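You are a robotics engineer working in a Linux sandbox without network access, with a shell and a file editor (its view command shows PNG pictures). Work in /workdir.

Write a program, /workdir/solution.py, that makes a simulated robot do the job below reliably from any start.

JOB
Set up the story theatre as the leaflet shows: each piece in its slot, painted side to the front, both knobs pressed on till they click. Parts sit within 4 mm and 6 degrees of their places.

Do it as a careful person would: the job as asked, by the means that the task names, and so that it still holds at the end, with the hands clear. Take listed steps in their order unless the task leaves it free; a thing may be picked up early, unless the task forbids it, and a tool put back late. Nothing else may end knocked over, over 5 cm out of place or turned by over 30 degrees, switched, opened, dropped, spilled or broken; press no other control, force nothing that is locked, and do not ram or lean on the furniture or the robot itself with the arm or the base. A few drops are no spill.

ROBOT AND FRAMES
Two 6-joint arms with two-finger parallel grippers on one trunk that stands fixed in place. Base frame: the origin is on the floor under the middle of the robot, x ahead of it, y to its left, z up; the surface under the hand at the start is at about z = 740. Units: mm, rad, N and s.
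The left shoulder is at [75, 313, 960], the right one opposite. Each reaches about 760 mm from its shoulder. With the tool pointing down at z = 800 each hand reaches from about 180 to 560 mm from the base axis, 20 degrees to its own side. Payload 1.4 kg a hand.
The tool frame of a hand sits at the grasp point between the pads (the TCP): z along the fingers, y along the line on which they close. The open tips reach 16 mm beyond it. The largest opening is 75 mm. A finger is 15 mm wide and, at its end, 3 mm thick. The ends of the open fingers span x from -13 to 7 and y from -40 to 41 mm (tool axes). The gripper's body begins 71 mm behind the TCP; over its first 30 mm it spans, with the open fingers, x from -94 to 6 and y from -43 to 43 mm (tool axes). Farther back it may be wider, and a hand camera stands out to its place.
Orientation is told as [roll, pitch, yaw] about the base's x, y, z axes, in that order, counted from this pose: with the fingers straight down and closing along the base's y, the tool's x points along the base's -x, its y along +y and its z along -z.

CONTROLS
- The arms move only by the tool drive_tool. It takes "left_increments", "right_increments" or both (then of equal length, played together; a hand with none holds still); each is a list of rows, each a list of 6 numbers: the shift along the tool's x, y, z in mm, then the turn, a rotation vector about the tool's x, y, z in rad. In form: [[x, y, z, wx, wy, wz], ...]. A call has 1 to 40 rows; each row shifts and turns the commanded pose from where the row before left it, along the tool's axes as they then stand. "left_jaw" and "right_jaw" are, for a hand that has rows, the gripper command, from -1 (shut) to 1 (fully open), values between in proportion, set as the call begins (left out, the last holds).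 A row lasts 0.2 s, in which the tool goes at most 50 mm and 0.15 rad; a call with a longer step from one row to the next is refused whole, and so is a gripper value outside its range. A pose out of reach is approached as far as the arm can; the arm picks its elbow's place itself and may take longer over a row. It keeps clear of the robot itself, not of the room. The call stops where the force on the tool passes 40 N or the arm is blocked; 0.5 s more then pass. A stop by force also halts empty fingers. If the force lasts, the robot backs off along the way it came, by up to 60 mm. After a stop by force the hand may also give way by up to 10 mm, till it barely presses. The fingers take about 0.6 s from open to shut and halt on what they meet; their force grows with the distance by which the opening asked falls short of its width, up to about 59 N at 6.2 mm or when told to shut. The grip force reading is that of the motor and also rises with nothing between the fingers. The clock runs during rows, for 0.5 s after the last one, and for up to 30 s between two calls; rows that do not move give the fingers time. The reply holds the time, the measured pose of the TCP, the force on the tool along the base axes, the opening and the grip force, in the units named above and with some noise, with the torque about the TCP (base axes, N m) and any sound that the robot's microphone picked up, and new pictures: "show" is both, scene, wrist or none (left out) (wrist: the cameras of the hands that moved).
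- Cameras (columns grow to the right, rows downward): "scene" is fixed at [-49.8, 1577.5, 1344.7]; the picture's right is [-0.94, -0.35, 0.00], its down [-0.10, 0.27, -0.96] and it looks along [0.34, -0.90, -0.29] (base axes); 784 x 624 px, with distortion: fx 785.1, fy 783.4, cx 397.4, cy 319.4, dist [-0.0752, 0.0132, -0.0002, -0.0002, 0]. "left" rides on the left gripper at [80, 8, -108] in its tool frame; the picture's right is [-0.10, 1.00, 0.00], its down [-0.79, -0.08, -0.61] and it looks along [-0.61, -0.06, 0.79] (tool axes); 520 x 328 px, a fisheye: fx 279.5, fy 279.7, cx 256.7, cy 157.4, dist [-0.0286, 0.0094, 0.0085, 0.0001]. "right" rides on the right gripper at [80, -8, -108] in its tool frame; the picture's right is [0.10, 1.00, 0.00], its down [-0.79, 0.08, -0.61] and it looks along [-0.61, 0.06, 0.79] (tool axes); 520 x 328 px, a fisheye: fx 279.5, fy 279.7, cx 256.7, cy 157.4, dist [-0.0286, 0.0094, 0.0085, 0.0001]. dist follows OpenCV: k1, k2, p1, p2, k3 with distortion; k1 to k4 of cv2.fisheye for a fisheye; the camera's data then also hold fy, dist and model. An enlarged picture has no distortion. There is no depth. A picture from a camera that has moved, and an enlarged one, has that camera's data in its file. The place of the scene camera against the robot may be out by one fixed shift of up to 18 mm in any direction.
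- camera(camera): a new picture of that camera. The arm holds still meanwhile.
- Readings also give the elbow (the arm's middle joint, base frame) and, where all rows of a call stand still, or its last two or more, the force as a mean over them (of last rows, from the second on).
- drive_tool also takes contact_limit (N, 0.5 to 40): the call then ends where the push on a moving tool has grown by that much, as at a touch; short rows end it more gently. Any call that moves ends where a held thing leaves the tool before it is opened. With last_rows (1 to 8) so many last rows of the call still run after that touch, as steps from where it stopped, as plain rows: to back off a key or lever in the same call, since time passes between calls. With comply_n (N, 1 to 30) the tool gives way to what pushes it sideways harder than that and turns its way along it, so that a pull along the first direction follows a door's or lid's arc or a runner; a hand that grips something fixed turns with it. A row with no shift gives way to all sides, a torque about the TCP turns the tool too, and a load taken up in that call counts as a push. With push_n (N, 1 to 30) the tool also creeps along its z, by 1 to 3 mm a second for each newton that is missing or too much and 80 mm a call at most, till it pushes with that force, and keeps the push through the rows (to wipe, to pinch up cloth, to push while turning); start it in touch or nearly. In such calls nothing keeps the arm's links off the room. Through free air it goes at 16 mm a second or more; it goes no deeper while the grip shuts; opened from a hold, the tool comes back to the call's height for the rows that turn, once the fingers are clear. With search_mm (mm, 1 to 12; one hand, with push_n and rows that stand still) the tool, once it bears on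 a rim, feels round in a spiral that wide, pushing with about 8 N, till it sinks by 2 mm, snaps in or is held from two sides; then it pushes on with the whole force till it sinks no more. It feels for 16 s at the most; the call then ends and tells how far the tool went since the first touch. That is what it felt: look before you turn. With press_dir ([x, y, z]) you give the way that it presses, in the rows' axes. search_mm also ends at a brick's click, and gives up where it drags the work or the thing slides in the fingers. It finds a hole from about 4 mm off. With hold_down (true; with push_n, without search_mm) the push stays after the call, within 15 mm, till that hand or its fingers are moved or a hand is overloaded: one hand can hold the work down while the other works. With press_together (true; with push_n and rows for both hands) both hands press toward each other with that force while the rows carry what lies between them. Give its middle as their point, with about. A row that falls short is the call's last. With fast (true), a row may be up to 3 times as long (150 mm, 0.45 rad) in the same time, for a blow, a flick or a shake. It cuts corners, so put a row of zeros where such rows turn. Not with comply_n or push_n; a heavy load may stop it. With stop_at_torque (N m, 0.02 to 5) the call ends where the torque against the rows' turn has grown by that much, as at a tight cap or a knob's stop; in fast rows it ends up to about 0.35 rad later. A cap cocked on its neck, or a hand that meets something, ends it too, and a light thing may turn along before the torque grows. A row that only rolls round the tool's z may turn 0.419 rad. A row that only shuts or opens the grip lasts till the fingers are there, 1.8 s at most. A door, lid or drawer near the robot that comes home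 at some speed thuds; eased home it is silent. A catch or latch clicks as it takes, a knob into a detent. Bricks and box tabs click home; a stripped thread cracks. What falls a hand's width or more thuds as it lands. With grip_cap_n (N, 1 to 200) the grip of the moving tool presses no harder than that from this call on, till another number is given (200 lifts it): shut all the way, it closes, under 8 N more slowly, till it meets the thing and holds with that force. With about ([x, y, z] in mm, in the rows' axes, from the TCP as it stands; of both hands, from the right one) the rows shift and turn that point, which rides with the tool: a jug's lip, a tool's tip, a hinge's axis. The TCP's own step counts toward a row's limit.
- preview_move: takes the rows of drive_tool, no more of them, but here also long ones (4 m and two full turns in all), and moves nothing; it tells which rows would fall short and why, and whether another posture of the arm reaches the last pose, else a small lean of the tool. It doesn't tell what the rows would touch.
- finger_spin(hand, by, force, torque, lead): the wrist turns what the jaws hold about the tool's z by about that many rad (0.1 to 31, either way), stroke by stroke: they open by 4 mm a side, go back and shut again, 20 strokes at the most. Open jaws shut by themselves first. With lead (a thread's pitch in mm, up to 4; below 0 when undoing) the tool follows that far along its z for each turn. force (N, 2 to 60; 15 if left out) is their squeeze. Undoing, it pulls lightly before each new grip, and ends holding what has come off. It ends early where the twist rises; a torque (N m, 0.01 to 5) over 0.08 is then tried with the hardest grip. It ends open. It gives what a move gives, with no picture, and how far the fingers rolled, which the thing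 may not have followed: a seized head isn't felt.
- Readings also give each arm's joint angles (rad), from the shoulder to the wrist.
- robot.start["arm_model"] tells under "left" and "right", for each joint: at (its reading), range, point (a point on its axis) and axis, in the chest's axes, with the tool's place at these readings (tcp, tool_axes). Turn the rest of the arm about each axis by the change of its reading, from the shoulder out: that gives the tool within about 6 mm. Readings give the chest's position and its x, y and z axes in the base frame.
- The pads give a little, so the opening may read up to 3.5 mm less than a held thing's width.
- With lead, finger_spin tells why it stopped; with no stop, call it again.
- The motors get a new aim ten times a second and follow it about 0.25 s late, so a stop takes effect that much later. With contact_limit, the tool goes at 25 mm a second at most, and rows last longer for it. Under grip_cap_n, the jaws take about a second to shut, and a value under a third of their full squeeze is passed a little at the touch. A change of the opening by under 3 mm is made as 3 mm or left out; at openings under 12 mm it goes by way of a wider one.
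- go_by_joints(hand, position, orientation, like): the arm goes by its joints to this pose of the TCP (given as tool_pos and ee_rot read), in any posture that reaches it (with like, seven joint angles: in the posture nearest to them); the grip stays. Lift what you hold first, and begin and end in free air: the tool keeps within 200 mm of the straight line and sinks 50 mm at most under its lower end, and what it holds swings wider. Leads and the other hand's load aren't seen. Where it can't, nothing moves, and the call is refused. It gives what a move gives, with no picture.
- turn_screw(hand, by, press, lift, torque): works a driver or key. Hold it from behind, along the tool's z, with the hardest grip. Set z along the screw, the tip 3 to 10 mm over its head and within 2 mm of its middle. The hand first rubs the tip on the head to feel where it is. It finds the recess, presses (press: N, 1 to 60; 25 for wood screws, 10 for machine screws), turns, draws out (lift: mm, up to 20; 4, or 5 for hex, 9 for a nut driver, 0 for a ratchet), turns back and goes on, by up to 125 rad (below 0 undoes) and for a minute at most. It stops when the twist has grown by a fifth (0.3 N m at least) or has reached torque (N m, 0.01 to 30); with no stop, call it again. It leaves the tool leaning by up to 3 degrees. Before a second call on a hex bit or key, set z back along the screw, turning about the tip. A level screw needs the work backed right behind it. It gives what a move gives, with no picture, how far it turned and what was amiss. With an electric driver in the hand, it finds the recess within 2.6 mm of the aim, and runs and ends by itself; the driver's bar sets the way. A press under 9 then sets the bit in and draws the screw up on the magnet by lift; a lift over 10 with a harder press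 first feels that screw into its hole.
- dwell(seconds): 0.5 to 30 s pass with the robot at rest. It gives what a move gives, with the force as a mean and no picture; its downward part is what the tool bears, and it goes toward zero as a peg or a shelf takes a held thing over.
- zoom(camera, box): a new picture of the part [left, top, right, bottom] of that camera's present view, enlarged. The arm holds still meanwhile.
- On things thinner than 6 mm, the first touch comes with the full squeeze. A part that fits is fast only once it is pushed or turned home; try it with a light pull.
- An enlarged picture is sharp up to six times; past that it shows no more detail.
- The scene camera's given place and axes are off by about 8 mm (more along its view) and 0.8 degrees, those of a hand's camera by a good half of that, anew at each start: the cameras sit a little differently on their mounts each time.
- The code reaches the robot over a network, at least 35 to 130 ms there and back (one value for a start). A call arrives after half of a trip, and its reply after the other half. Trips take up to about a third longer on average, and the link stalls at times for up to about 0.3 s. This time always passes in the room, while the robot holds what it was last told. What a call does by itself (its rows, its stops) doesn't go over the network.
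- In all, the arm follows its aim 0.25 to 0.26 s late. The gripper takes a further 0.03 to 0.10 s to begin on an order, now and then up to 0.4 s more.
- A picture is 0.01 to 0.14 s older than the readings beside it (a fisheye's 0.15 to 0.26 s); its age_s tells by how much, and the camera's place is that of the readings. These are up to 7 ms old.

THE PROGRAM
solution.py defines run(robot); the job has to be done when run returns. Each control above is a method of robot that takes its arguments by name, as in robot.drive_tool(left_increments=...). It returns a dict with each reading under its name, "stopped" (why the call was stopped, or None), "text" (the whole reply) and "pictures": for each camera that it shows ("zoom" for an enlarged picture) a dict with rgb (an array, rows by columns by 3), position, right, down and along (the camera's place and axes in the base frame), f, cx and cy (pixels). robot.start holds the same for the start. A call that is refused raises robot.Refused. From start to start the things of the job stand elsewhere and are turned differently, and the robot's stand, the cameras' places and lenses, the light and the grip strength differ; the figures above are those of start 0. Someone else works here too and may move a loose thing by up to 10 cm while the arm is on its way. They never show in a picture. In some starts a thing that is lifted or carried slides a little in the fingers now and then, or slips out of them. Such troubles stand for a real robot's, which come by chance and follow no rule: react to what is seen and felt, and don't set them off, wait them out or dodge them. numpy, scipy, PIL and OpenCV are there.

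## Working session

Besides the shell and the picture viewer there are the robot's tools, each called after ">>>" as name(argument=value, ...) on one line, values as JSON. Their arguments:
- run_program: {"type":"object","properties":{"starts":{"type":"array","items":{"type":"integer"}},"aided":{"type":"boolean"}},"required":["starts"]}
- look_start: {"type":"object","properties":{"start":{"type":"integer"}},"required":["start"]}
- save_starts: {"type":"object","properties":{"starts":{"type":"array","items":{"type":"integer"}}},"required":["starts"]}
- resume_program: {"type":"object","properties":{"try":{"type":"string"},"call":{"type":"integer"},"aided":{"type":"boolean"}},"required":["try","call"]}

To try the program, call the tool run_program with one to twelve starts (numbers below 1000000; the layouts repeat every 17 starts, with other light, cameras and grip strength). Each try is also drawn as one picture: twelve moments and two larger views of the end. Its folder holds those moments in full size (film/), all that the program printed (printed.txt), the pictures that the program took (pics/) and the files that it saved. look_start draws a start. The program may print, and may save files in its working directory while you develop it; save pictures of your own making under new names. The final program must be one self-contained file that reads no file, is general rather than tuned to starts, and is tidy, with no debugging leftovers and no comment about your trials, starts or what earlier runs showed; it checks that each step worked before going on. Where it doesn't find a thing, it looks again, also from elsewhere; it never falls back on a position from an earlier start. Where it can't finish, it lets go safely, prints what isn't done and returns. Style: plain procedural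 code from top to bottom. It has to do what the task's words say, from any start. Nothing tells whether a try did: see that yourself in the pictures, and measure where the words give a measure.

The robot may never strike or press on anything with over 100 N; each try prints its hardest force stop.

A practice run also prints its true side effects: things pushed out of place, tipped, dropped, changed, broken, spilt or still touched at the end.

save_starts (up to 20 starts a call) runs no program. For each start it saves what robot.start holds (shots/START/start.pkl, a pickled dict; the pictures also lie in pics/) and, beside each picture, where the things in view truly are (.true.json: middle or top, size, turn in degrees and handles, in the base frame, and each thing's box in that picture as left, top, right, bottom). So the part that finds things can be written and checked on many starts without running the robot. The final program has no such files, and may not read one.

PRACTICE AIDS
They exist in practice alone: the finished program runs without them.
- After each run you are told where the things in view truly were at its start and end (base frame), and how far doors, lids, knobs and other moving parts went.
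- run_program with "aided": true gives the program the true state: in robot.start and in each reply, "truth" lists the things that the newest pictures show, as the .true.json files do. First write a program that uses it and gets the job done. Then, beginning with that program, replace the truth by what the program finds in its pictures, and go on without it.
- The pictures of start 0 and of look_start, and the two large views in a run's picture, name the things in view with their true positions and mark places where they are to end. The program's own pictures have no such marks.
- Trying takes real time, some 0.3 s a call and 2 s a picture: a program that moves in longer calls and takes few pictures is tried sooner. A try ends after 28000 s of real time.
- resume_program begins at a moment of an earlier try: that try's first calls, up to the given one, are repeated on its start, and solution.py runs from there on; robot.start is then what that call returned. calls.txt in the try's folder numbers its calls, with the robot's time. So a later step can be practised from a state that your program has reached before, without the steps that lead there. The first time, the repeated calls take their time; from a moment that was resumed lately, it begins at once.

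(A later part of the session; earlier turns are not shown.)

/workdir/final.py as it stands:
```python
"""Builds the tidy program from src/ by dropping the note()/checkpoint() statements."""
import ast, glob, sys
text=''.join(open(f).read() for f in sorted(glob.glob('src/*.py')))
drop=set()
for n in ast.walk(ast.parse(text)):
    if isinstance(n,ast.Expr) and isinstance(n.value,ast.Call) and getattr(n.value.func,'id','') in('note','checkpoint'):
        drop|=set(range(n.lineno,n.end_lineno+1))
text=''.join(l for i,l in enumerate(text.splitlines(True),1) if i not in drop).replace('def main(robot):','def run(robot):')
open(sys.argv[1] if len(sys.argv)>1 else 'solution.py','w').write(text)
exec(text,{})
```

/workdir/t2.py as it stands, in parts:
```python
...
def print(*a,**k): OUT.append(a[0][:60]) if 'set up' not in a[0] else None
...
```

>>> run_program(starts=[85,86,89,90,91,92,93,94,95,96,97,98])

```text
start 85: the program ran to its end; ended at 1539 s after 755 calls; force stops 0; side effects: none; picture: runs/035_start85/film.png
truly, at the start (base frame, mm): theatre stage middle [587.0, 11.0, 751.0], turned -81.0 degrees; toy sheep middle [372.0, 432.0, 767.0], turned -98.0 degrees; toy duck middle [361.0, 355.0, 766.0], turned -98.0 degrees; toy hare middle [351.0, 281.0, 773.0], turned -98.0 degrees; apple tree middle [442.0, 431.0, 797.0], turned -98.0 degrees; meadow gate middle [431.0, 347.0, 774.0], turned -98.0 degrees; toy barn middle [420.0, 263.0, 788.0], turned -98.0 degrees; meadow backdrop middle [589.0, 326.0, 812.0], turned -98.0 degrees; left stage curtain middle [517.0, 386.0, 810.0], turned -98.0 degrees; right stage curtain middle [503.0, 287.0, 810.0], turned -98.0 degrees; stage arch middle [389.0, -20.0, 760.0], turned -118.0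 degrees; stage pillar middle [594.0, -327.0, 829.0], turned -93.0 degrees; stage pillar middle [590.0, -407.0, 829.0], turned -93.0 degrees; round knob middle [467.0, -246.0, 757.0], turned 58.0 degrees; round knob middle [450.0, -399.0, 757.0], turned -93.0 degrees; theatre tray middle [524.0, -328.0, 750.0], turned -93.0 degrees
truly, at the end (base frame, mm): theatre stage middle [369.0, -13.0, 751.0], turned -90.0 degrees; toy sheep middle [353.0, 36.0, 773.0], turned -90.0 degrees; toy duck middle [353.0, -14.0, 772.0], turned -90.0 degrees; toy hare middle [353.0, -61.0, 779.0], turned -90.0 degrees; apple tree middle [391.0, 55.0, 803.0], turned -90.0 degrees; meadow gate middle [391.0, -10.0, 780.0], turned -90.0 degrees; toy barn middle [390.0, -79.0, 794.0], turned -90.0 degrees; meadow backdrop middle [429.0, -13.0, 818.0], turned -90.0 degrees; left stage curtain middle [313.0, 76.0, 816.0], turned -90.0 degrees; right stage curtain middle [313.0, -102.0, 816.0], turned -90.0 degrees; stage arch middle [313.0, -13.0, 907.0], turned -90.0 degrees; stage pillar middle [313.0, 110.0, 831.0], turned 0.0 degrees; stage pillar middle [313.0, -134.0, 831.0], turned -1.0 degrees; round knob middle [313.0, -134.0, 914.0], turned 177.0 degrees; round knob middle [313.0, 109.0, 914.0], turned 24.0 degrees; scenery board middle [475.0, 336.0, 748.0], turned -97.0 degrees
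The theatre is set up.

start 86: the program ran to its end; ended at 1378 s after 666 calls; force stops 0; side effects: none; picture: runs/035_start86/film.png
truly, at the start (base frame, mm): theatre stage middle [358.0, -138.0, 751.0], turned 0.0 degrees; toy sheep middle [230.0, 281.0, 767.0], turned -84.0 degrees; toy duck middle [237.0, 203.0, 766.0], turned -84.0 degrees; toy hare middle [245.0, 129.0, 773.0], turned -84.0 degrees; apple tree middle [298.0, 296.0, 797.0], turned -84.0 degrees; meadow gate middle [307.0, 212.0, 774.0], turned -84.0 degrees; toy barn middle [315.0, 127.0, 788.0], turned -84.0 degrees; meadow backdrop middle [466.0, 228.0, 812.0], turned -84.0 degrees; left stage curtain middle [381.0, 270.0, 810.0], turned -84.0 degrees; right stage curtain middle [392.0, 170.0, 810.0], turned -84.0 degrees; stage arch middle [361.0, -342.0, 766.0], turned -10.0 degrees; stage pillar middle [418.0, -427.0, 829.0], turned -100.0 degrees; stage pillar middle [404.0, -506.0, 829.0], turned -100.0 degrees; round knob middle [280.0, -404.0, 757.0], turned -100.0 degrees; round knob middle [256.0, -443.0, 757.0], turned -52.0 degrees; scenery board middle [352.0, 216.0, 748.0], turned -84.0 degrees
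truly, at the end (base frame, mm): theatre stage middle [338.0, -71.0, 751.0], turned -87.0 degrees; toy sheep middle [320.0, -23.0, 773.0], turned -87.0 degrees; toy duck middle [322.0, -73.0, 772.0], turned -87.0 degrees; toy hare middle [325.0, -120.0, 779.0], turned -87.0 degrees; apple tree middle [357.0, -2.0, 803.0], turned -87.0 degrees; meadow gate middle [360.0, -68.0, 780.0], turned -87.0 degrees; toy barn middle [364.0, -136.0, 794.0], turned -87.0 degrees; meadow backdrop middle [398.0, -68.0, 818.0], turned -87.0 degrees; left stage curtain middle [278.0, 15.0, 816.0], turned -87.0 degrees; right stage curtain middle [286.0, -162.0, 816.0], turned -87.0 degrees; stage arch middle [283.0, -74.0, 907.0], turned 93.0 degrees; stage pillar middle [276.0, 48.0, 831.0], turned 3.0 degrees; stage pillar middle [289.0, -195.0, 831.0], turned 4.0 degrees; round knob middle [276.0, 48.0, 914.0], turned 81.0 degrees; round knob middle [289.0, -195.0, 914.0], turned 41.0 degrees; theatre tray middle [348.0, -421.0, 750.0], turned -100.0 degrees
The theatre is set up.

start 89: the program ran to its end; ended at 1328 s after 668 calls; force stops 0; side effects: none; picture: runs/035_start89/film.png
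truly, at the start (base frame, mm): theatre stage middle [466.0, -43.0, 751.0], turned -161.0 degrees; toy sheep middle [389.0, 309.0, 767.0], turned -74.0 degrees; toy duck middle [410.0, 233.0, 766.0], turned -74.0 degrees; toy hare middle [430.0, 162.0, 773.0], turned -74.0 degrees; apple tree middle [454.0, 335.0, 797.0], turned -74.0 degrees; meadow gate middle [477.0, 254.0, 774.0], turned -74.0 degrees; toy barn middle [499.0, 172.0, 788.0], turned -74.0 degrees; meadow backdrop middle [631.0, 296.0, 812.0], turned -74.0 degrees; left stage curtain middle [540.0, 323.0, 810.0], turned -74.0 degrees; right stage curtain middle [567.0, 227.0, 810.0], turned -74.0 degrees; stage arch middle [447.0, -199.0, 760.0], turned 180.0 degrees; stage pillar middle [577.0, -358.0, 829.0], turned -89.0 degrees; stage pillar middle [579.0, -438.0, 829.0], turned -89.0 degrees; round knob middle [438.0, -361.0, 757.0], turned -89.0 degrees; round knob middle [439.0, -441.0, 757.0], turned -89.0 degrees; scenery board middle [520.0, 266.0, 748.0], turned -74.0 degrees
truly, at the end (base frame, mm): theatre stage middle [372.0, -63.0, 751.0], turned -93.0 degrees; toy sheep middle [359.0, -14.0, 773.0], turned -93.0 degrees; apple tree middle [398.0, 3.0, 803.0], turned -93.0 degrees; meadow gate middle [395.0, -63.0, 780.0], turned -93.0 degrees; toy barn middle [391.0, -130.0, 794.0], turned -93.0 degrees; meadow backdrop middle [432.0, -66.0, 818.0], turned -93.0 degrees; left stage curtain middle [321.0, 28.0, 816.0], turned -93.0 degrees; right stage curtain middle [312.0, -149.0, 816.0], turned -93.0 degrees; stage arch middle [316.0, -60.0, 907.0], turned -93.0 degrees; stage pillar middle [323.0, 62.0, 831.0], turned -3.0 degrees; stage pillar middle [310.0, -182.0,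 831.0], turned -3.0 degrees; round knob middle [310.0, -182.0, 914.0], turned 14.0 degrees; round knob middle [323.0, 62.0, 914.0], turned -1.0 degrees; theatre tray middle [508.0, -365.0, 750.0], turned -89.0 degrees; scenery board middle [521.0, 267.0, 748.0], turned -74.0 degrees
The theatre is set up.

start 90: the program ran to its end; ended at 1333 s after 657 calls; force stops 0; side effects: none; picture: runs/035_start90/film.png
truly, at the start (base frame, mm): theatre stage middle [466.0, 6.0, 751.0], turned 136.0 degrees; toy sheep middle [313.0, 404.0, 767.0], turned -88.0 degrees; toy duck middle [316.0, 325.0, 766.0], turned -88.0 degrees; toy hare middle [319.0, 251.0, 773.0], turned -88.0 degrees; apple tree middle [383.0, 415.0, 797.0], turned -88.0 degrees; meadow gate middle [386.0, 330.0, 774.0], turned -88.0 degrees; toy barn middle [390.0, 245.0, 788.0], turned -88.0 degrees; meadow backdrop middle [546.0, 336.0, 812.0], turned -88.0 degrees; left stage curtain middle [464.0, 383.0, 810.0], turned -88.0 degrees; right stage curtain middle [468.0, 283.0, 810.0], turned -88.0 degrees; stage arch middle [460.0, -268.0, 766.0], turned 6.0 degrees; stage pillar middle [537.0, -335.0, 829.0], turned -84.0 degrees; stage pillar middle [545.0, -415.0, 829.0], turned -84.0 degrees; round knob middle [382.0, -318.0, 757.0], turned 130.0 degrees; round knob middle [389.0, -375.0, 757.0], turned -37.0 degrees; scenery board middle [431.0, 332.0, 748.0], turned -88.0 degrees
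truly, at the end (base frame, mm): theatre stage middle [332.0, 7.0, 751.0], turned -90.0 degrees; toy sheep middle [316.0, 55.0, 773.0], turned -90.0 degrees; toy duck middle [316.0, 5.0, 772.0], turned -89.0 degrees; toy hare middle [316.0, -41.0, 779.0], turned -90.0 degrees; apple tree middle [354.0, 75.0, 803.0], turned -90.0 degrees; meadow gate middle [354.0, 9.0, 780.0], turned -90.0 degrees; toy barn middle [354.0, -59.0, 794.0], turned -90.0 degrees; meadow backdrop middle [392.0, 7.0, 818.0], turned -90.0 degrees; left stage curtain middle [276.0, 96.0, 816.0], turned -90.0 degrees; right stage curtain middle [276.0, -82.0, 816.0], turned -90.0 degrees; stage arch middle [277.0, 7.0, 907.0], turned 90.0 degrees; stage pillar middle [276.0, 129.0, 831.0], turned 0.0 degrees; stage pillar middle [276.0, -115.0, 831.0], turned 0.0 degrees; round knob middle [276.0, -115.0, 914.0], turned 128.0 degrees; round knob middle [276.0, 129.0, 914.0], turned 87.0 degrees; scenery board middle [430.0, 328.0, 748.0], turned -87.0 degrees
The theatre is set up.

start 91: the program ran to its end; ended at 1300 s after 643 calls; force stops 0; side effects: none; picture: runs/035_start91/film.png
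truly, at the start (base frame, mm): theatre stage middle [375.0, -52.0, 751.0], turned 32.0 degrees; toy sheep middle [351.0, 350.0, 767.0], turned -93.0 degrees; toy duck middle [347.0, 272.0, 766.0], turned -93.0 degrees; toy hare middle [343.0, 198.0, 773.0], turned -93.0 degrees; apple tree middle [421.0, 355.0, 797.0], turned -93.0 degrees; meadow gate middle [417.0, 270.0, 774.0], turned -93.0 degrees; toy barn middle [412.0, 185.0, 788.0], turned -93.0 degrees; meadow backdrop middle [577.0, 261.0, 812.0], turned -93.0 degrees; left stage curtain middle [499.0, 315.0, 810.0], turned -93.0 degrees; right stage curtain middle [494.0, 216.0, 810.0], turned -93.0 degrees; stage arch middle [376.0, -324.0, 766.0], turned 18.0 degrees; stage pillar middle [465.0, -374.0, 829.0], turned -72.0 degrees; stage pillar middle [490.0, -450.0, 829.0], turned -72.0 degrees; round knob middle [332.0, -417.0, 757.0], turned -72.0 degrees; round knob middle [357.0, -493.0, 757.0], turned -72.0 degrees; scenery board middle [462.0, 267.0, 748.0], turned -93.0 degrees
truly, at the end (base frame, mm): theatre stage middle [340.0, -13.0, 751.0], turned -87.0 degrees; toy sheep middle [322.0, 35.0, 773.0], turned -86.0 degrees; toy duck middle [325.0, -15.0, 772.0], turned -87.0 degrees; toy hare middle [327.0, -62.0, 779.0], turned -87.0 degrees; apple tree middle [359.0, 56.0, 803.0], turned -87.0 degrees; meadow gate middle [362.0, -10.0, 780.0], turned -86.0 degrees; toy barn middle [366.0, -78.0, 794.0], turned -87.0 degrees; meadow backdrop middle [400.0, -9.0, 818.0], turned -87.0 degrees; left stage curtain middle [280.0, 73.0, 816.0], turned -86.0 degrees; right stage curtain middle [289.0, -105.0, 816.0], turned -87.0 degrees; stage arch middle [285.0, -16.0, 907.0], turned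 93.0 degrees; stage pillar middle [278.0, 106.0, 831.0], turned 3.0 degrees; stage pillar middle [291.0, -137.0, 831.0], turned 3.0 degrees; round knob middle [291.0, -137.0, 914.0], turned 19.0 degrees; round knob middle [278.0, 106.0, 914.0], turned 64.0 degrees; theatre tray middle [399.0, -401.0, 750.0], turned -72.0 degrees
The theatre is set up.

start 92: the program ran to its end; ended at 1358 s after 673 calls; force stops 0; side effects: none; picture: runs/035_start92/film.png
truly, at the start (base frame, mm): theatre stage middle [409.0, 51.0, 751.0], turned 171.0 degrees; toy sheep middle [290.0, 423.0, 767.0], turned -76.0 degrees; toy duck middle [309.0, 347.0, 766.0], turned -76.0 degrees; toy hare middle [326.0, 274.0, 773.0], turned -76.0 degrees; apple tree middle [356.0, 447.0, 797.0], turned -76.0 degrees; meadow gate middle [376.0, 365.0, 774.0], turned -76.0 degrees; toy barn middle [397.0, 282.0, 788.0], turned -76.0 degrees; meadow backdrop middle [532.0, 403.0, 812.0], turned -76.0 degrees; left stage curtain middle [442.0, 433.0, 810.0], turned -76.0 degrees; right stage curtain middle [466.0, 336.0, 810.0], turned -76.0 degrees; stage arch middle [450.0, -167.0, 766.0], turned 6.0 degrees; stage pillar middle [527.0, -234.0, 829.0], turned -84.0 degrees; stage pillar middle [535.0, -314.0, 829.0], turned -84.0 degrees; round knob middle [387.0, -248.0, 757.0], turned -84.0 degrees; round knob middle [387.0, -288.0, 757.0], turned 126.0 degrees; scenery board middle [420.0, 376.0, 748.0], turned -76.0 degrees
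truly, at the end (base frame, mm): theatre stage middle [336.0, 51.0, 751.0], turned -86.0 degrees; toy sheep middle [316.0, 98.0, 773.0], turned -85.0 degrees; toy duck middle [320.0, 48.0, 772.0], turned -86.0 degrees; toy hare middle [323.0, 2.0, 779.0], turned -85.0 degrees; apple tree middle [352.0, 120.0, 803.0], turned -86.0 degrees; meadow gate middle [358.0, 54.0, 780.0], turned -86.0 degrees; toy barn middle [363.0, -13.0, 794.0], turned -86.0 degrees; meadow backdrop middle [395.0, 55.0, 818.0], turned -86.0 degrees; left stage curtain middle [273.0, 135.0, 816.0], turned -86.0 degrees; right stage curtain middle [287.0, -42.0, 816.0], turned -85.0 degrees; stage arch middle [280.0, 47.0, 907.0], turned 95.0 degrees; stage pillar middle [270.0, 168.0, 831.0], turned 4.0 degrees; stage pillar middle [289.0, -75.0, 831.0], turned 4.0 degrees; round knob middle [289.0, -75.0, 914.0], turned -22.0 degrees; scenery board middle [419.0, 371.0, 748.0], turned -79.0 degrees; theatre tray middle [458.0, -246.0, 750.0], turned -84.0 degrees
The theatre is set up.

start 93: the program ran to its end; ended at 1637 s after 820 calls; force stops 0; side effects: none; picture: runs/035_start93/film.png
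truly, at the start (base frame, mm): theatre stage middle [570.0, -38.0, 751.0], turned 179.0 degrees; toy sheep middle [385.0, 347.0, 767.0], turned -97.0 degrees; toy duck middle [376.0, 269.0, 766.0], turned -97.0 degrees; toy hare middle [367.0, 195.0, 773.0], turned -97.0 degrees; apple tree middle [456.0, 346.0, 797.0], turned -97.0 degrees; meadow gate middle [446.0, 262.0, 774.0], turned -97.0 degrees; toy barn middle [436.0, 178.0, 788.0], turned -97.0 degrees; meadow backdrop middle [605.0, 243.0, 812.0], turned -97.0 degrees; left stage curtain middle [531.0, 302.0, 810.0], turned -97.0 degrees; right stage curtain middle [519.0, 203.0, 810.0], turned -97.0 degrees; stage arch middle [388.0, -40.0, 760.0], turned 91.0 degrees; stage pillar middle [550.0, -324.0, 829.0], turned -89.0 degrees; stage pillar middle [551.0, -404.0, 829.0], turned -89.0 degrees; round knob middle [410.0, -325.0, 757.0], turned -89.0 degrees; round knob middle [425.0, -410.0, 757.0], turned 40.0 degrees; theatre tray middle [480.0, -330.0, 750.0], turned -89.0 degrees
truly, at the end (base frame, mm): theatre stage middle [385.0, -12.0, 751.0], turned -91.0 degrees; toy sheep middle [371.0, 37.0, 773.0], turned -91.0 degrees; toy duck middle [370.0, -13.0, 772.0], turned -91.0 degrees; toy hare middle [369.0, -59.0, 779.0], turned -91.0 degrees; apple tree middle [409.0, 56.0, 803.0], turned -91.0 degrees; meadow gate middle [407.0, -10.0, 780.0], turned -91.0 degrees; toy barn middle [406.0, -78.0, 794.0], turned -91.0 degrees; meadow backdrop middle [445.0, -13.0, 818.0], turned -91.0 degrees; left stage curtain middle [331.0, 78.0, 816.0], turned -90.0 degrees; right stage curtain middle [328.0, -100.0, 816.0], turned -91.0 degrees; stage arch middle [330.0, -11.0, 907.0], turned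 89.0 degrees; stage pillar middle [332.0, 111.0, 831.0], turned 0.0 degrees; stage pillar middle [328.0, -132.0, 831.0], turned -1.0 degrees; round knob middle [332.0, 111.0, 914.0], turned 49.0 degrees; round knob middle [328.0, -132.0, 914.0], turned 115.0 degrees; theatre tray middle [480.0, -330.0, 750.0], turned -89.0 degrees
The theatre is set up.

start 94: the program ran to its end; ended at 1405 s after 709 calls; force stops 0; side effects: none; picture: runs/035_start94/film.png
truly, at the start (base frame, mm): theatre stage middle [531.0, 152.0, 751.0], turned 179.0 degrees; toy sheep middle [318.0, 517.0, 767.0], turned -87.0 degrees; toy duck middle [322.0, 439.0, 766.0], turned -87.0 degrees; toy hare middle [326.0, 364.0, 773.0], turned -87.0 degrees; apple tree middle [387.0, 529.0, 797.0], turned -87.0 degrees; meadow gate middle [392.0, 444.0, 774.0], turned -87.0 degrees; toy barn middle [397.0, 359.0, 788.0], turned -87.0 degrees; meadow backdrop middle [552.0, 453.0, 812.0], turned -87.0 degrees; left stage curtain middle [469.0, 498.0, 810.0], turned -87.0 degrees; right stage curtain middle [475.0, 398.0, 810.0], turned -87.0 degrees; stage arch middle [311.0, 96.0, 760.0], turned -93.0 degrees; stage pillar middle [544.0, -222.0, 829.0], turned -80.0 degrees; stage pillar middle [558.0, -301.0, 829.0], turned -80.0 degrees; round knob middle [401.0, -212.0, 757.0], turned -44.0 degrees; round knob middle [421.0, -326.0, 757.0], turned -80.0 degrees; scenery board middle [437.0, 446.0, 748.0], turned -87.0 degrees
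truly, at the end (base frame, mm): theatre stage middle [339.0, 57.0, 751.0], turned -89.0 degrees; toy sheep middle [322.0, 106.0, 773.0], turned -89.0 degrees; toy duck middle [324.0, 55.0, 772.0], turned -89.0 degrees; toy hare middle [325.0, 9.0, 779.0], turned -89.0 degrees; apple tree middle [360.0, 126.0, 803.0], turned -89.0 degrees; meadow gate middle [361.0, 60.0, 780.0], turned -88.0 degrees; toy barn middle [363.0, -8.0, 794.0], turned -89.0 degrees; meadow backdrop middle [399.0, 58.0, 818.0], turned -89.0 degrees; left stage curtain middle [281.0, 144.0, 816.0], turned -89.0 degrees; right stage curtain middle [285.0, -33.0, 816.0], turned -88.0 degrees; stage arch middle [283.0, 56.0, 907.0], turned -88.0 degrees; stage pillar middle [280.0, 178.0, 831.0], turned 2.0 degrees; stage pillar middle [287.0, -66.0, 831.0], turned 2.0 degrees; round knob middle [287.0, -66.0, 914.0], turned 77.0 degrees; round knob middle [280.0, 178.0, 914.0], turned 17.0 degrees; scenery board middle [438.0, 442.0, 748.0], turned -88.0 degrees
The theatre is set up.

start 95: the program ran to its end; ended at 1533 s after 736 calls; force stops 0; side effects: none; picture: runs/035_start95/film.png
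truly, at the start (base frame, mm): theatre stage middle [380.0, 89.0, 751.0], turned 34.0 degrees; toy sheep middle [312.0, 553.0, 767.0], turned -105.0 degrees; toy duck middle [292.0, 478.0, 766.0], turned -105.0 degrees; toy hare middle [273.0, 406.0, 773.0], turned -105.0 degrees; apple tree middle [382.0, 543.0, 797.0], turned -105.0 degrees; meadow gate middle [360.0, 461.0, 774.0], turned -105.0 degrees; toy barn middle [338.0, 379.0, 788.0], turned -105.0 degrees; meadow backdrop middle [515.0, 420.0, 812.0], turned -105.0 degrees; left stage curtain middle [450.0, 489.0, 810.0], turned -105.0 degrees; right stage curtain middle [425.0, 393.0, 810.0], turned -105.0 degrees; stage arch middle [411.0, -134.0, 766.0], turned 0.0 degrees; stage pillar middle [481.0, -209.0, 829.0], turned -90.0 degrees; stage pillar middle [481.0, -289.0, 829.0], turned -90.0 degrees; round knob middle [333.0, -178.0, 757.0], turned 28.0 degrees; round knob middle [341.0, -289.0, 757.0], turned -90.0 degrees; scenery board middle [404.0, 450.0, 748.0], turned -105.0 degrees
truly, at the end (base frame, mm): theatre stage middle [345.0, 103.0, 751.0], turned -89.0 degrees; toy sheep middle [328.0, 152.0, 773.0], turned -89.0 degrees; toy duck middle [329.0, 101.0, 772.0], turned -89.0 degrees; toy hare middle [330.0, 55.0, 779.0], turned -89.0 degrees; apple tree middle [365.0, 172.0, 803.0], turned -88.0 degrees; meadow gate middle [367.0, 106.0, 780.0], turned -89.0 degrees; toy barn middle [369.0, 38.0, 794.0], turned -89.0 degrees; meadow backdrop middle [405.0, 105.0, 818.0], turned -89.0 degrees; left stage curtain middle [287.0, 191.0, 816.0], turned -88.0 degrees; right stage curtain middle [291.0, 13.0, 816.0], turned -88.0 degrees; stage arch middle [289.0, 103.0, 907.0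], turned 91.0 degrees; stage pillar middle [286.0, 224.0, 831.0], turned 2.0 degrees; stage pillar middle [292.0, -19.0, 831.0], turned 1.0 degrees; round knob middle [292.0, -19.0, 914.0], turned 120.0 degrees; round knob middle [286.0, 224.0, 914.0], turned 121.0 degrees; scenery board middle [408.0, 446.0, 748.0], turned -104.0 degrees
The theatre is set up.

start 96: the program ran to its end; ended at 1410 s after 696 calls; force stops 0; side effects: none; picture: runs/035_start96/film.png
truly, at the start (base frame, mm): theatre stage middle [546.0, 81.0, 751.0], turned -8.0 degrees; toy sheep middle [398.0, 417.0, 767.0], turned -84.0 degrees; toy duck middle [406.0, 339.0, 766.0], turned -84.0 degrees; toy hare middle [414.0, 265.0, 773.0], turned -84.0 degrees; apple tree middle [467.0, 432.0, 797.0], turned -84.0 degrees; meadow gate middle [476.0, 348.0, 774.0], turned -84.0 degrees; toy barn middle [484.0, 263.0, 788.0], turned -84.0 degrees; meadow backdrop middle [635.0, 364.0, 812.0], turned -84.0 degrees; left stage curtain middle [550.0, 405.0, 810.0], turned -84.0 degrees; right stage curtain middle [560.0, 306.0, 810.0], turned -84.0 degrees; stage arch middle [550.0, -130.0, 766.0], turned -14.0 degrees; stage pillar middle [599.0, -220.0, 829.0], turned -104.0 degrees; stage pillar middle [580.0, -297.0, 829.0], turned -104.0 degrees; round knob middle [464.0, -186.0, 757.0], turned -104.0 degrees; round knob middle [444.0, -264.0, 757.0], turned -104.0 degrees; scenery board middle [521.0, 352.0, 748.0], turned -84.0 degrees
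truly, at the end (base frame, mm): theatre stage middle [379.0, 127.0, 751.0], turned -89.0 degrees; toy sheep middle [362.0, 175.0, 773.0], turned -89.0 degrees; toy duck middle [363.0, 125.0, 772.0], turned -89.0 degrees; toy hare middle [364.0, 79.0, 779.0], turned -89.0 degrees; apple tree middle [400.0, 195.0, 803.0], turned -89.0 degrees; meadow gate middle [401.0, 129.0, 780.0], turned -89.0 degrees; toy barn middle [402.0, 61.0, 794.0], turned -89.0 degrees; meadow backdrop middle [439.0, 127.0, 818.0], turned -89.0 degrees; left stage curtain middle [322.0, 215.0, 816.0], turned -89.0 degrees; right stage curtain middle [324.0, 37.0, 816.0], turned -89.0 degrees; stage arch middle [322.0, 126.0, 907.0], turned 91.0 degrees; stage pillar middle [321.0, 248.0, 831.0], turned 1.0 degrees; stage pillar middle [324.0, 4.0, 831.0], turned 1.0 degrees; round knob middle [324.0, 4.0, 914.0], turned -129.0 degrees; round knob middle [321.0, 248.0, 914.0], turned 78.0 degrees; scenery board middle [525.0, 389.0, 748.0], turned -101.0 degrees
The theatre is set up.

start 97: the program ran to its end; ended at 1342 s after 658 calls; force stops 0; side effects: none; picture: runs/035_start97/film.png
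truly, at the start (base frame, mm): theatre stage middle [480.0, -55.0, 751.0], turned 98.0 degrees; toy sheep middle [393.0, 330.0, 767.0], turned -84.0 degrees; toy duck middle [401.0, 252.0, 766.0], turned -84.0 degrees; toy hare middle [410.0, 178.0, 773.0], turned -84.0 degrees; apple tree middle [461.0, 346.0, 797.0], turned -84.0 degrees; meadow gate middle [471.0, 261.0, 774.0], turned -84.0 degrees; toy barn middle [480.0, 177.0, 788.0], turned -84.0 degrees; meadow backdrop middle [630.0, 279.0, 812.0], turned -84.0 degrees; left stage curtain middle [545.0, 320.0, 810.0], turned -84.0 degrees; right stage curtain middle [556.0, 221.0, 810.0], turned -84.0 degrees; stage arch middle [532.0, -301.0, 766.0], turned 5.0 degrees; stage pillar middle [608.0, -370.0, 829.0], turned -85.0 degrees; stage pillar middle [614.0, -449.0, 829.0], turned -85.0 degrees; round knob middle [468.0, -381.0, 757.0], turned -85.0 degrees; round knob middle [472.0, -437.0, 757.0], turned -108.0 degrees; scenery board middle [516.0, 267.0, 748.0], turned -84.0 degrees
truly, at the end (base frame, mm): theatre stage middle [375.0, -41.0, 751.0], turned -95.0 degrees; toy duck middle [360.0, -41.0, 772.0], turned -95.0 degrees; toy hare middle [356.0, -88.0, 779.0], turned -95.0 degrees; apple tree middle [403.0, 25.0, 803.0], turned -94.0 degrees; meadow gate middle [398.0, -41.0, 780.0], turned -94.0 degrees; toy barn middle [392.0, -109.0, 794.0], turned -94.0 degrees; meadow backdrop middle [435.0, -46.0, 818.0], turned -95.0 degrees; left stage curtain middle [327.0, 52.0, 816.0], turned -94.0 degrees; right stage curtain middle [312.0, -125.0, 816.0], turned -94.0 degrees; stage arch middle [320.0, -36.0, 907.0], turned 85.0 degrees; stage pillar middle [330.0, 85.0, 831.0],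 turned -4.0 degrees; stage pillar middle [310.0, -158.0, 831.0], turned -5.0 degrees; round knob middle [310.0, -158.0, 914.0], turned -88.0 degrees; round knob middle [330.0, 85.0, 914.0], turned 10.0 degrees; scenery board middle [517.0, 266.0, 748.0], turned -83.0 degrees; theatre tray middle [538.0, -380.0, 750.0], turned -85.0 degrees
The theatre is set up.

start 98: the program ran to its end; ended at 1535 s after 815 calls; force stops 0; side effects: none; picture: runs/035_start98/film.png
truly, at the start (base frame, mm): theatre stage middle [373.0, -110.0, 751.0], turned 36.0 degrees; toy sheep middle [285.0, 327.0, 767.0], turned -95.0 degrees; toy duck middle [278.0, 249.0, 766.0], turned -95.0 degrees; toy hare middle [272.0, 174.0, 773.0], turned -95.0 degrees; apple tree middle [356.0, 329.0, 797.0], turned -95.0 degrees; meadow gate middle [348.0, 244.0, 774.0], turned -95.0 degrees; toy barn middle [341.0, 159.0, 788.0], turned -95.0 degrees; meadow backdrop middle [508.0, 230.0, 812.0], turned -95.0 degrees; left stage curtain middle [432.0, 287.0, 810.0], turned -95.0 degrees; right stage curtain middle [424.0, 187.0, 810.0], turned -95.0 degrees; stage arch middle [384.0, -376.0, 766.0], turned -6.0 degrees; stage pillar middle [446.0, -457.0, 829.0], turned -96.0 degrees; stage pillar middle [439.0, -537.0, 829.0], turned -96.0 degrees; round knob middle [302.0, -329.0, 757.0], turned 176.0 degrees; round knob middle [299.0, -523.0, 757.0], turned -96.0 degrees; scenery board middle [393.0, 240.0, 748.0], turned -95.0 degrees
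truly, at the end (base frame, mm): theatre stage middle [322.0, -55.0, 751.0], turned -93.0 degrees; toy sheep middle [309.0, -5.0, 773.0], turned -93.0 degrees; toy duck middle [306.0, -55.0, 772.0], turned -93.0 degrees; toy hare middle [304.0, -102.0, 779.0], turned -93.0 degrees; apple tree middle [348.0, 12.0, 803.0], turned -93.0 degrees; meadow gate middle [344.0, -54.0, 780.0], turned -93.0 degrees; toy barn middle [340.0, -122.0, 794.0], turned -93.0 degrees; meadow backdrop middle [382.0, -58.0, 818.0], turned -93.0 degrees; left stage curtain middle [272.0, 37.0, 816.0], turned -93.0 degrees; right stage curtain middle [261.0, -140.0, 816.0], turned -93.0 degrees; stage arch middle [267.0, -51.0, 907.0], turned 86.0 degrees; stage pillar middle [274.0, 70.0, 831.0], turned -4.0 degrees; stage pillar middle [260.0, -173.0, 831.0], turned -3.0 degrees; round knob middle [260.0, -172.0, 914.0], turned 128.0 degrees; round knob middle [274.0, 70.0, 914.0], turned 21.0 degrees; theatre tray middle [376.0, -455.0, 750.0], turned -96.0 degrees
The theatre is set up.
```

```bash
cd /workdir && python final.py v/check.py && cmp v/check.py solution.py && echo "solution.py is the tidy build"; ls runs/035_start89 runs/035_start89/film | tr '\n' ' '; echo; for s in 85 86 89 92 97; do echo $s $(ls runs/035_start$s/pics/*.png | xargs -n1 basename | sort -n | tail -n 10); done; cat runs/035_start92/pics/$(ls runs/035_start92/pics | grep json | sort -n | tail -n 1) | head -c 700
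```

```text
solution.py is the tidy build
runs/035_start89: calls.txt film film.png pics printed.txt solution.py  runs/035_start89/film: 00_0s.png 01_52s.png 02_88s.png 03_154s.png 04_220s.png 05_310s.png 06_436s.png 07_598s.png 08_778s.png 09_960s.png 10_1133s.png 11_1328s.png 
85 775_right.png 776_zoom.png 786_right.png 789_right.png 798_right.png 799_zoom.png 801_right.png 802_zoom.png 807_right.png 808_zoom.png
86 685_right.png 686_zoom.png 695_right.png 698_right.png 707_right.png 708_zoom.png 710_right.png 711_zoom.png 716_right.png 717_zoom.png
89 685_right.png 686_zoom.png 696_right.png 699_right.png 706_right.png 707_zoom.png 709_right.png 710_zoom.png 718_right.png 719_zoom.png
92 684_right.png 685_zoom.png 696_right.png 698_right.png 707_right.png 708_zoom.png 710_right.png 711_zoom.png 721_right.png 722_zoom.png
97 675_right.png 676_zoom.png 688_right.png 691_right.png 698_right.png 699_zoom.png 701_right.png 702_zoom.png 708_right.png 709_zoom.png
{"position": [117.3, 136.4, 1090.8], "right": [0.5815, 0.7898, -0.195], "down": [0.208, 0.0873, 0.9742], "along": [0.7865, -0.6071, -0.1136], "f": 963.1, "cx": 434.2, "cy": 649.8, "age_s": 0.196}
```

```bash
cd /workdir && python - <<'EOF'
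import cv2,numpy as np
fs=['85/pics/808_zoom','86/pics/717_zoom','89/pics/719_zoom','92/pics/722_zoom','97/pics/709_zoom']
ims=[cv2.resize(cv2.imread(f'runs/035_start{f}.png'),(300,300),interpolation=cv2.INTER_AREA) for f in fs]
for im,f in zip(ims,fs): cv2.putText(im,f[:2],(5,25),0,.8,(255,0,255),2)
cv2.imwrite('v/a.png',np.hstack(ims))
print(cv2.imread('runs/035_start89/film.png').shape, cv2.imread('runs/035_start89/film/11_1328s.png').shape)
im=cv2.imread('runs/035_start92/film.png');h=im.shape[0]
cv2.imwrite('v/b.png',cv2.resize(im,None,fx=1200/im.shape[1],fy=1200/im.shape[1],interpolation=cv2.INTER_AREA))
EOF
```

```text
(1000, 1280, 3) (400, 640, 3)
```

View /workdir/v/a.png

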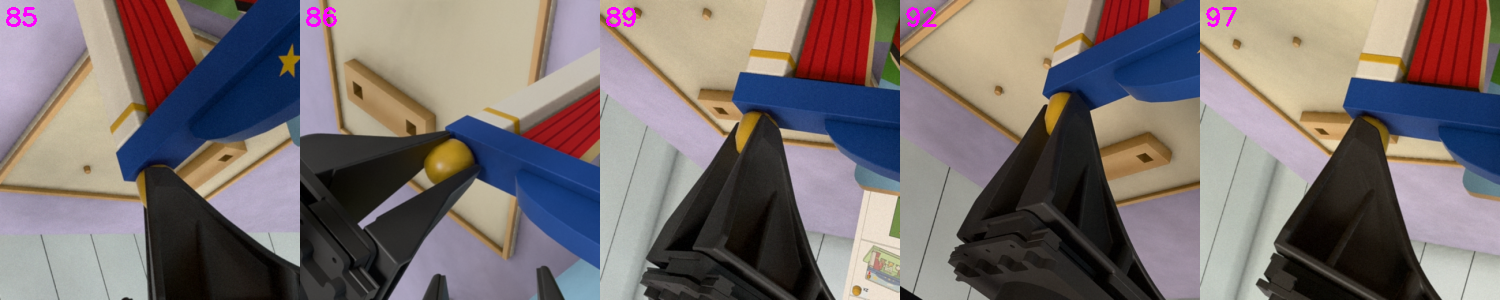

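View /workdir/v/b.png

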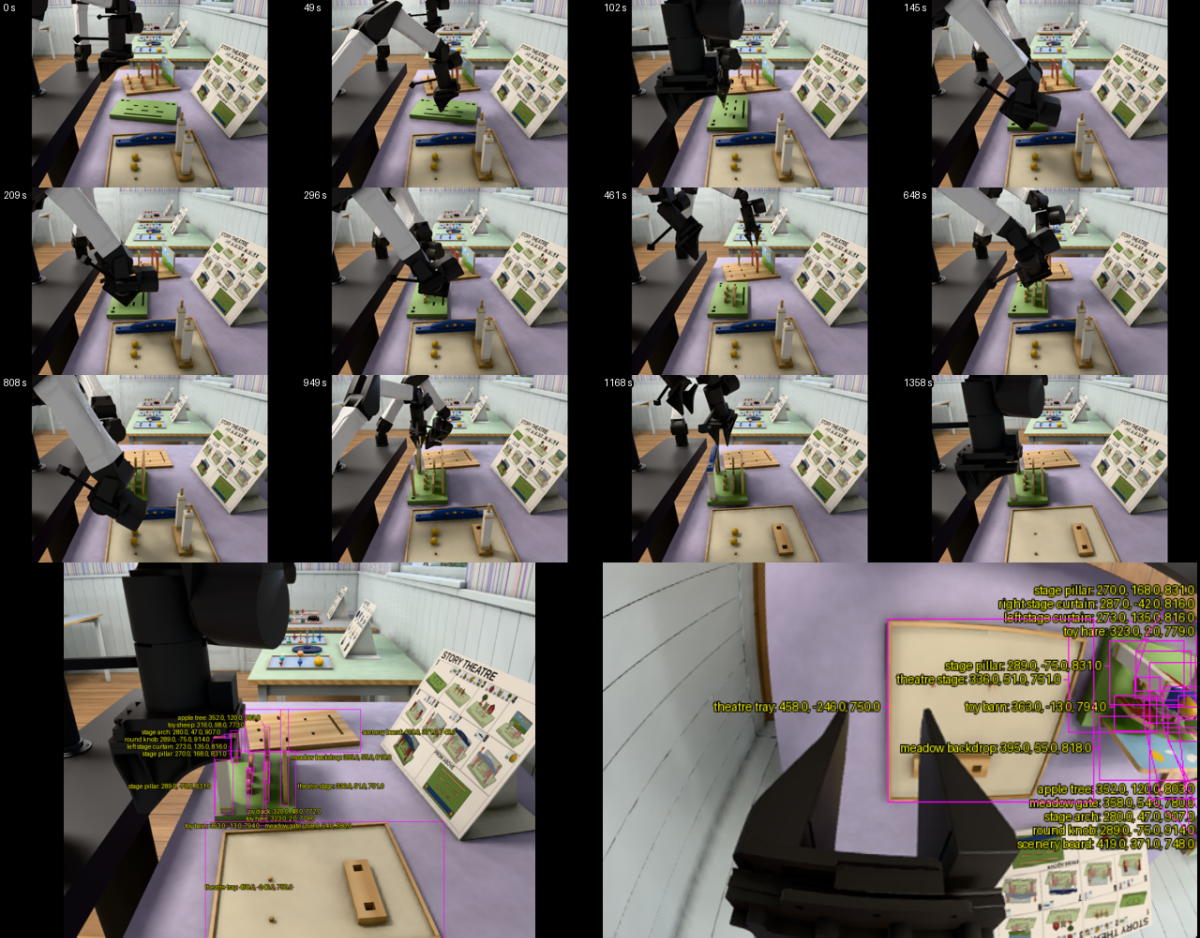

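```bash
cd /workdir && cp solution.py final_035.py && cat > solution.py <<'EOF'
def run(robot):
    for hand, y, yaw in (('left', 170, -0.55), ('right', -170, 0.55)):
        try:
            robot.go_by_joints(hand=hand, position=[235, y, 1000], orientation=[0, -0.15, yaw])
        except robot.Refused as e:
            print(hand, e)
    robot.camera(camera='left'); robot.camera(camera='right')
EOF
for s in 89 92 97; do tail -n 1 runs/035_start$s/calls.txt; done
```

```text
668 1327.5 s drive_tool
673 1358.3 s drive_tool
658 1341.9 s drive_tool
```

>>> resume_program(try="035_start89", call=668)

```text
start 89: the program ran to its end; ended at 1330 s after 4 calls; force stops 0; side effects: none; picture: runs/036_start89/film.png
truly, at the start (base frame, mm): theatre stage middle [466.0, -43.0, 751.0], turned -161.0 degrees; toy sheep middle [389.0, 309.0, 767.0], turned -74.0 degrees; toy duck middle [410.0, 233.0, 766.0], turned -74.0 degrees; toy hare middle [430.0, 162.0, 773.0], turned -74.0 degrees; apple tree middle [454.0, 335.0, 797.0], turned -74.0 degrees; meadow gate middle [477.0, 254.0, 774.0], turned -74.0 degrees; toy barn middle [499.0, 172.0, 788.0], turned -74.0 degrees; meadow backdrop middle [631.0, 296.0, 812.0], turned -74.0 degrees; left stage curtain middle [540.0, 323.0, 810.0], turned -74.0 degrees; right stage curtain middle [567.0, 227.0, 810.0], turned -74.0 degrees; stage arch middle [447.0, -199.0, 760.0], turned 180.0 degrees; stage pillar middle [577.0, -358.0, 829.0], turned -89.0 degrees; stage pillar middle [579.0, -438.0, 829.0], turned -89.0 degrees; round knob middle [438.0, -361.0, 757.0], turned -89.0 degrees; round knob middle [439.0, -441.0, 757.0], turned -89.0 degrees; scenery board middle [520.0, 266.0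, 748.0], turned -74.0 degrees
truly, at the end (base frame, mm): theatre stage middle [372.0, -63.0, 751.0], turned -93.0 degrees; toy sheep middle [359.0, -14.0, 773.0], turned -93.0 degrees; toy duck middle [356.0, -64.0, 772.0], turned -93.0 degrees; toy hare middle [354.0, -111.0, 779.0], turned -93.0 degrees; apple tree middle [398.0, 3.0, 803.0], turned -93.0 degrees; meadow gate middle [395.0, -63.0, 780.0], turned -93.0 degrees; toy barn middle [391.0, -130.0, 794.0], turned -93.0 degrees; meadow backdrop middle [432.0, -66.0, 818.0], turned -93.0 degrees; left stage curtain middle [321.0, 28.0, 816.0], turned -93.0 degrees; right stage curtain middle [312.0, -149.0, 816.0], turned -93.0 degrees; stage arch middle [316.0, -60.0, 907.0], turned -93.0 degrees; stage pillar middle [323.0, 62.0, 831.0], turned -3.0 degrees; stage pillar middle [310.0, -182.0, 831.0], turned -3.0 degrees; round knob middle [310.0, -182.0, 914.0], turned 14.0 degrees; round knob middle [323.0, 62.0, 914.0], turned -1.0 degrees; scenery board middle [521.0, 267.0, 748.0], turned -74.0 degrees
```

>>> resume_program(try="035_start92", call=673)

```text
start 92: the program ran to its end; ended at 1362 s after 4 calls; force stops 0; side effects: none; picture: runs/037_start92/film.png
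truly, at the start (base frame, mm): theatre stage middle [409.0, 51.0, 751.0], turned 171.0 degrees; toy sheep middle [290.0, 423.0, 767.0], turned -76.0 degrees; toy duck middle [309.0, 347.0, 766.0], turned -76.0 degrees; toy hare middle [326.0, 274.0, 773.0], turned -76.0 degrees; apple tree middle [356.0, 447.0, 797.0], turned -76.0 degrees; meadow gate middle [376.0, 365.0, 774.0], turned -76.0 degrees; toy barn middle [397.0, 282.0, 788.0], turned -76.0 degrees; meadow backdrop middle [532.0, 403.0, 812.0], turned -76.0 degrees; left stage curtain middle [442.0, 433.0, 810.0], turned -76.0 degrees; right stage curtain middle [466.0, 336.0, 810.0], turned -76.0 degrees; stage arch middle [450.0, -167.0, 766.0], turned 6.0 degrees; stage pillar middle [527.0, -234.0, 829.0], turned -84.0 degrees; stage pillar middle [535.0, -314.0, 829.0], turned -84.0 degrees; round knob middle [387.0, -248.0, 757.0], turned -84.0 degrees; round knob middle [387.0, -288.0, 757.0], turned 126.0 degrees; scenery board middle [420.0, 376.0, 748.0], turned -76.0 degrees
truly, at the end (base frame, mm): theatre stage middle [336.0, 51.0, 751.0], turned -86.0 degrees; toy sheep middle [316.0, 98.0, 773.0], turned -85.0 degrees; toy duck middle [320.0, 48.0, 772.0], turned -86.0 degrees; toy hare middle [323.0, 2.0, 779.0], turned -85.0 degrees; apple tree middle [352.0, 120.0, 803.0], turned -86.0 degrees; meadow gate middle [358.0, 54.0, 780.0], turned -86.0 degrees; toy barn middle [363.0, -13.0, 794.0], turned -86.0 degrees; meadow backdrop middle [395.0, 55.0, 818.0], turned -86.0 degrees; left stage curtain middle [273.0, 135.0, 816.0], turned -86.0 degrees; right stage curtain middle [287.0, -42.0, 816.0], turned -85.0 degrees; stage arch middle [280.0, 47.0, 907.0], turned 95.0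 degrees; stage pillar middle [270.0, 168.0, 831.0], turned 4.0 degrees; stage pillar middle [289.0, -75.0, 831.0], turned 4.0 degrees; round knob middle [289.0, -75.0, 914.0], turned -22.0 degrees; round knob middle [270.0, 168.0, 914.0], turned -151.0 degrees; theatre tray middle [458.0, -246.0, 750.0], turned -84.0 degrees
```

>>> resume_program(try="035_start97", call=658)

```text
start 97: the program ran to its end; ended at 1345 s after 4 calls; force stops 0; side effects: none; picture: runs/038_start97/film.png
truly, at the start (base frame, mm): theatre stage middle [480.0, -55.0, 751.0], turned 98.0 degrees; toy sheep middle [393.0, 330.0, 767.0], turned -84.0 degrees; toy duck middle [401.0, 252.0, 766.0], turned -84.0 degrees; toy hare middle [410.0, 178.0, 773.0], turned -84.0 degrees; apple tree middle [461.0, 346.0, 797.0], turned -84.0 degrees; meadow gate middle [471.0, 261.0, 774.0], turned -84.0 degrees; toy barn middle [480.0, 177.0, 788.0], turned -84.0 degrees; meadow backdrop middle [630.0, 279.0, 812.0], turned -84.0 degrees; left stage curtain middle [545.0, 320.0, 810.0], turned -84.0 degrees; right stage curtain middle [556.0, 221.0, 810.0], turned -84.0 degrees; stage arch middle [532.0, -301.0, 766.0], turned 5.0 degrees; stage pillar middle [608.0, -370.0, 829.0], turned -85.0 degrees; stage pillar middle [614.0, -449.0, 829.0], turned -85.0 degrees; round knob middle [468.0, -381.0, 757.0], turned -85.0 degrees; round knob middle [472.0, -437.0, 757.0], turned -108.0 degrees; scenery board middle [516.0, 267.0, 748.0], turned -84.0 degrees
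truly, at the end (base frame, mm): theatre stage middle [375.0, -41.0, 751.0], turned -95.0 degrees; toy sheep middle [364.0, 9.0, 773.0], turned -94.0 degrees; toy duck middle [360.0, -41.0, 772.0], turned -95.0 degrees; toy hare middle [356.0, -88.0, 779.0], turned -95.0 degrees; apple tree middle [403.0, 25.0, 803.0], turned -94.0 degrees; meadow gate middle [398.0, -41.0, 780.0], turned -94.0 degrees; toy barn middle [392.0, -109.0, 794.0], turned -94.0 degrees; meadow backdrop middle [435.0, -46.0, 818.0], turned -95.0 degrees; left stage curtain middle [327.0, 52.0, 816.0], turned -94.0 degrees; right stage curtain middle [312.0, -125.0, 816.0], turned -94.0 degrees; stage arch middle [320.0, -36.0, 907.0], turned 85.0 degrees; stage pillar middle [330.0, 85.0, 831.0], turned -4.0 degrees; stage pillar middle [310.0, -158.0, 831.0], turned -5.0 degrees; round knob middle [310.0, -158.0, 914.0], turned -88.0 degrees; round knob middle [330.0, 85.0, 914.0], turned 10.0 degrees; scenery board middle [517.0, 266.0, 748.0], turned -83.0 degrees
```

```bash
cd /workdir && cp final_035.py solution.py && cmp solution.py runs/035_start98/solution.py && echo restored; ls runs/03[6-9]*/pics | tr '\n' ' '
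```

```text
restored
runs/036_start89/pics: 731_left.json 731_left.png 732_right.json 732_right.png  runs/037_start92/pics: 736_left.json 736_left.png 737_right.json 737_right.png  runs/038_start97/pics: 722_left.json 722_left.png 723_right.json 723_right.png 
```

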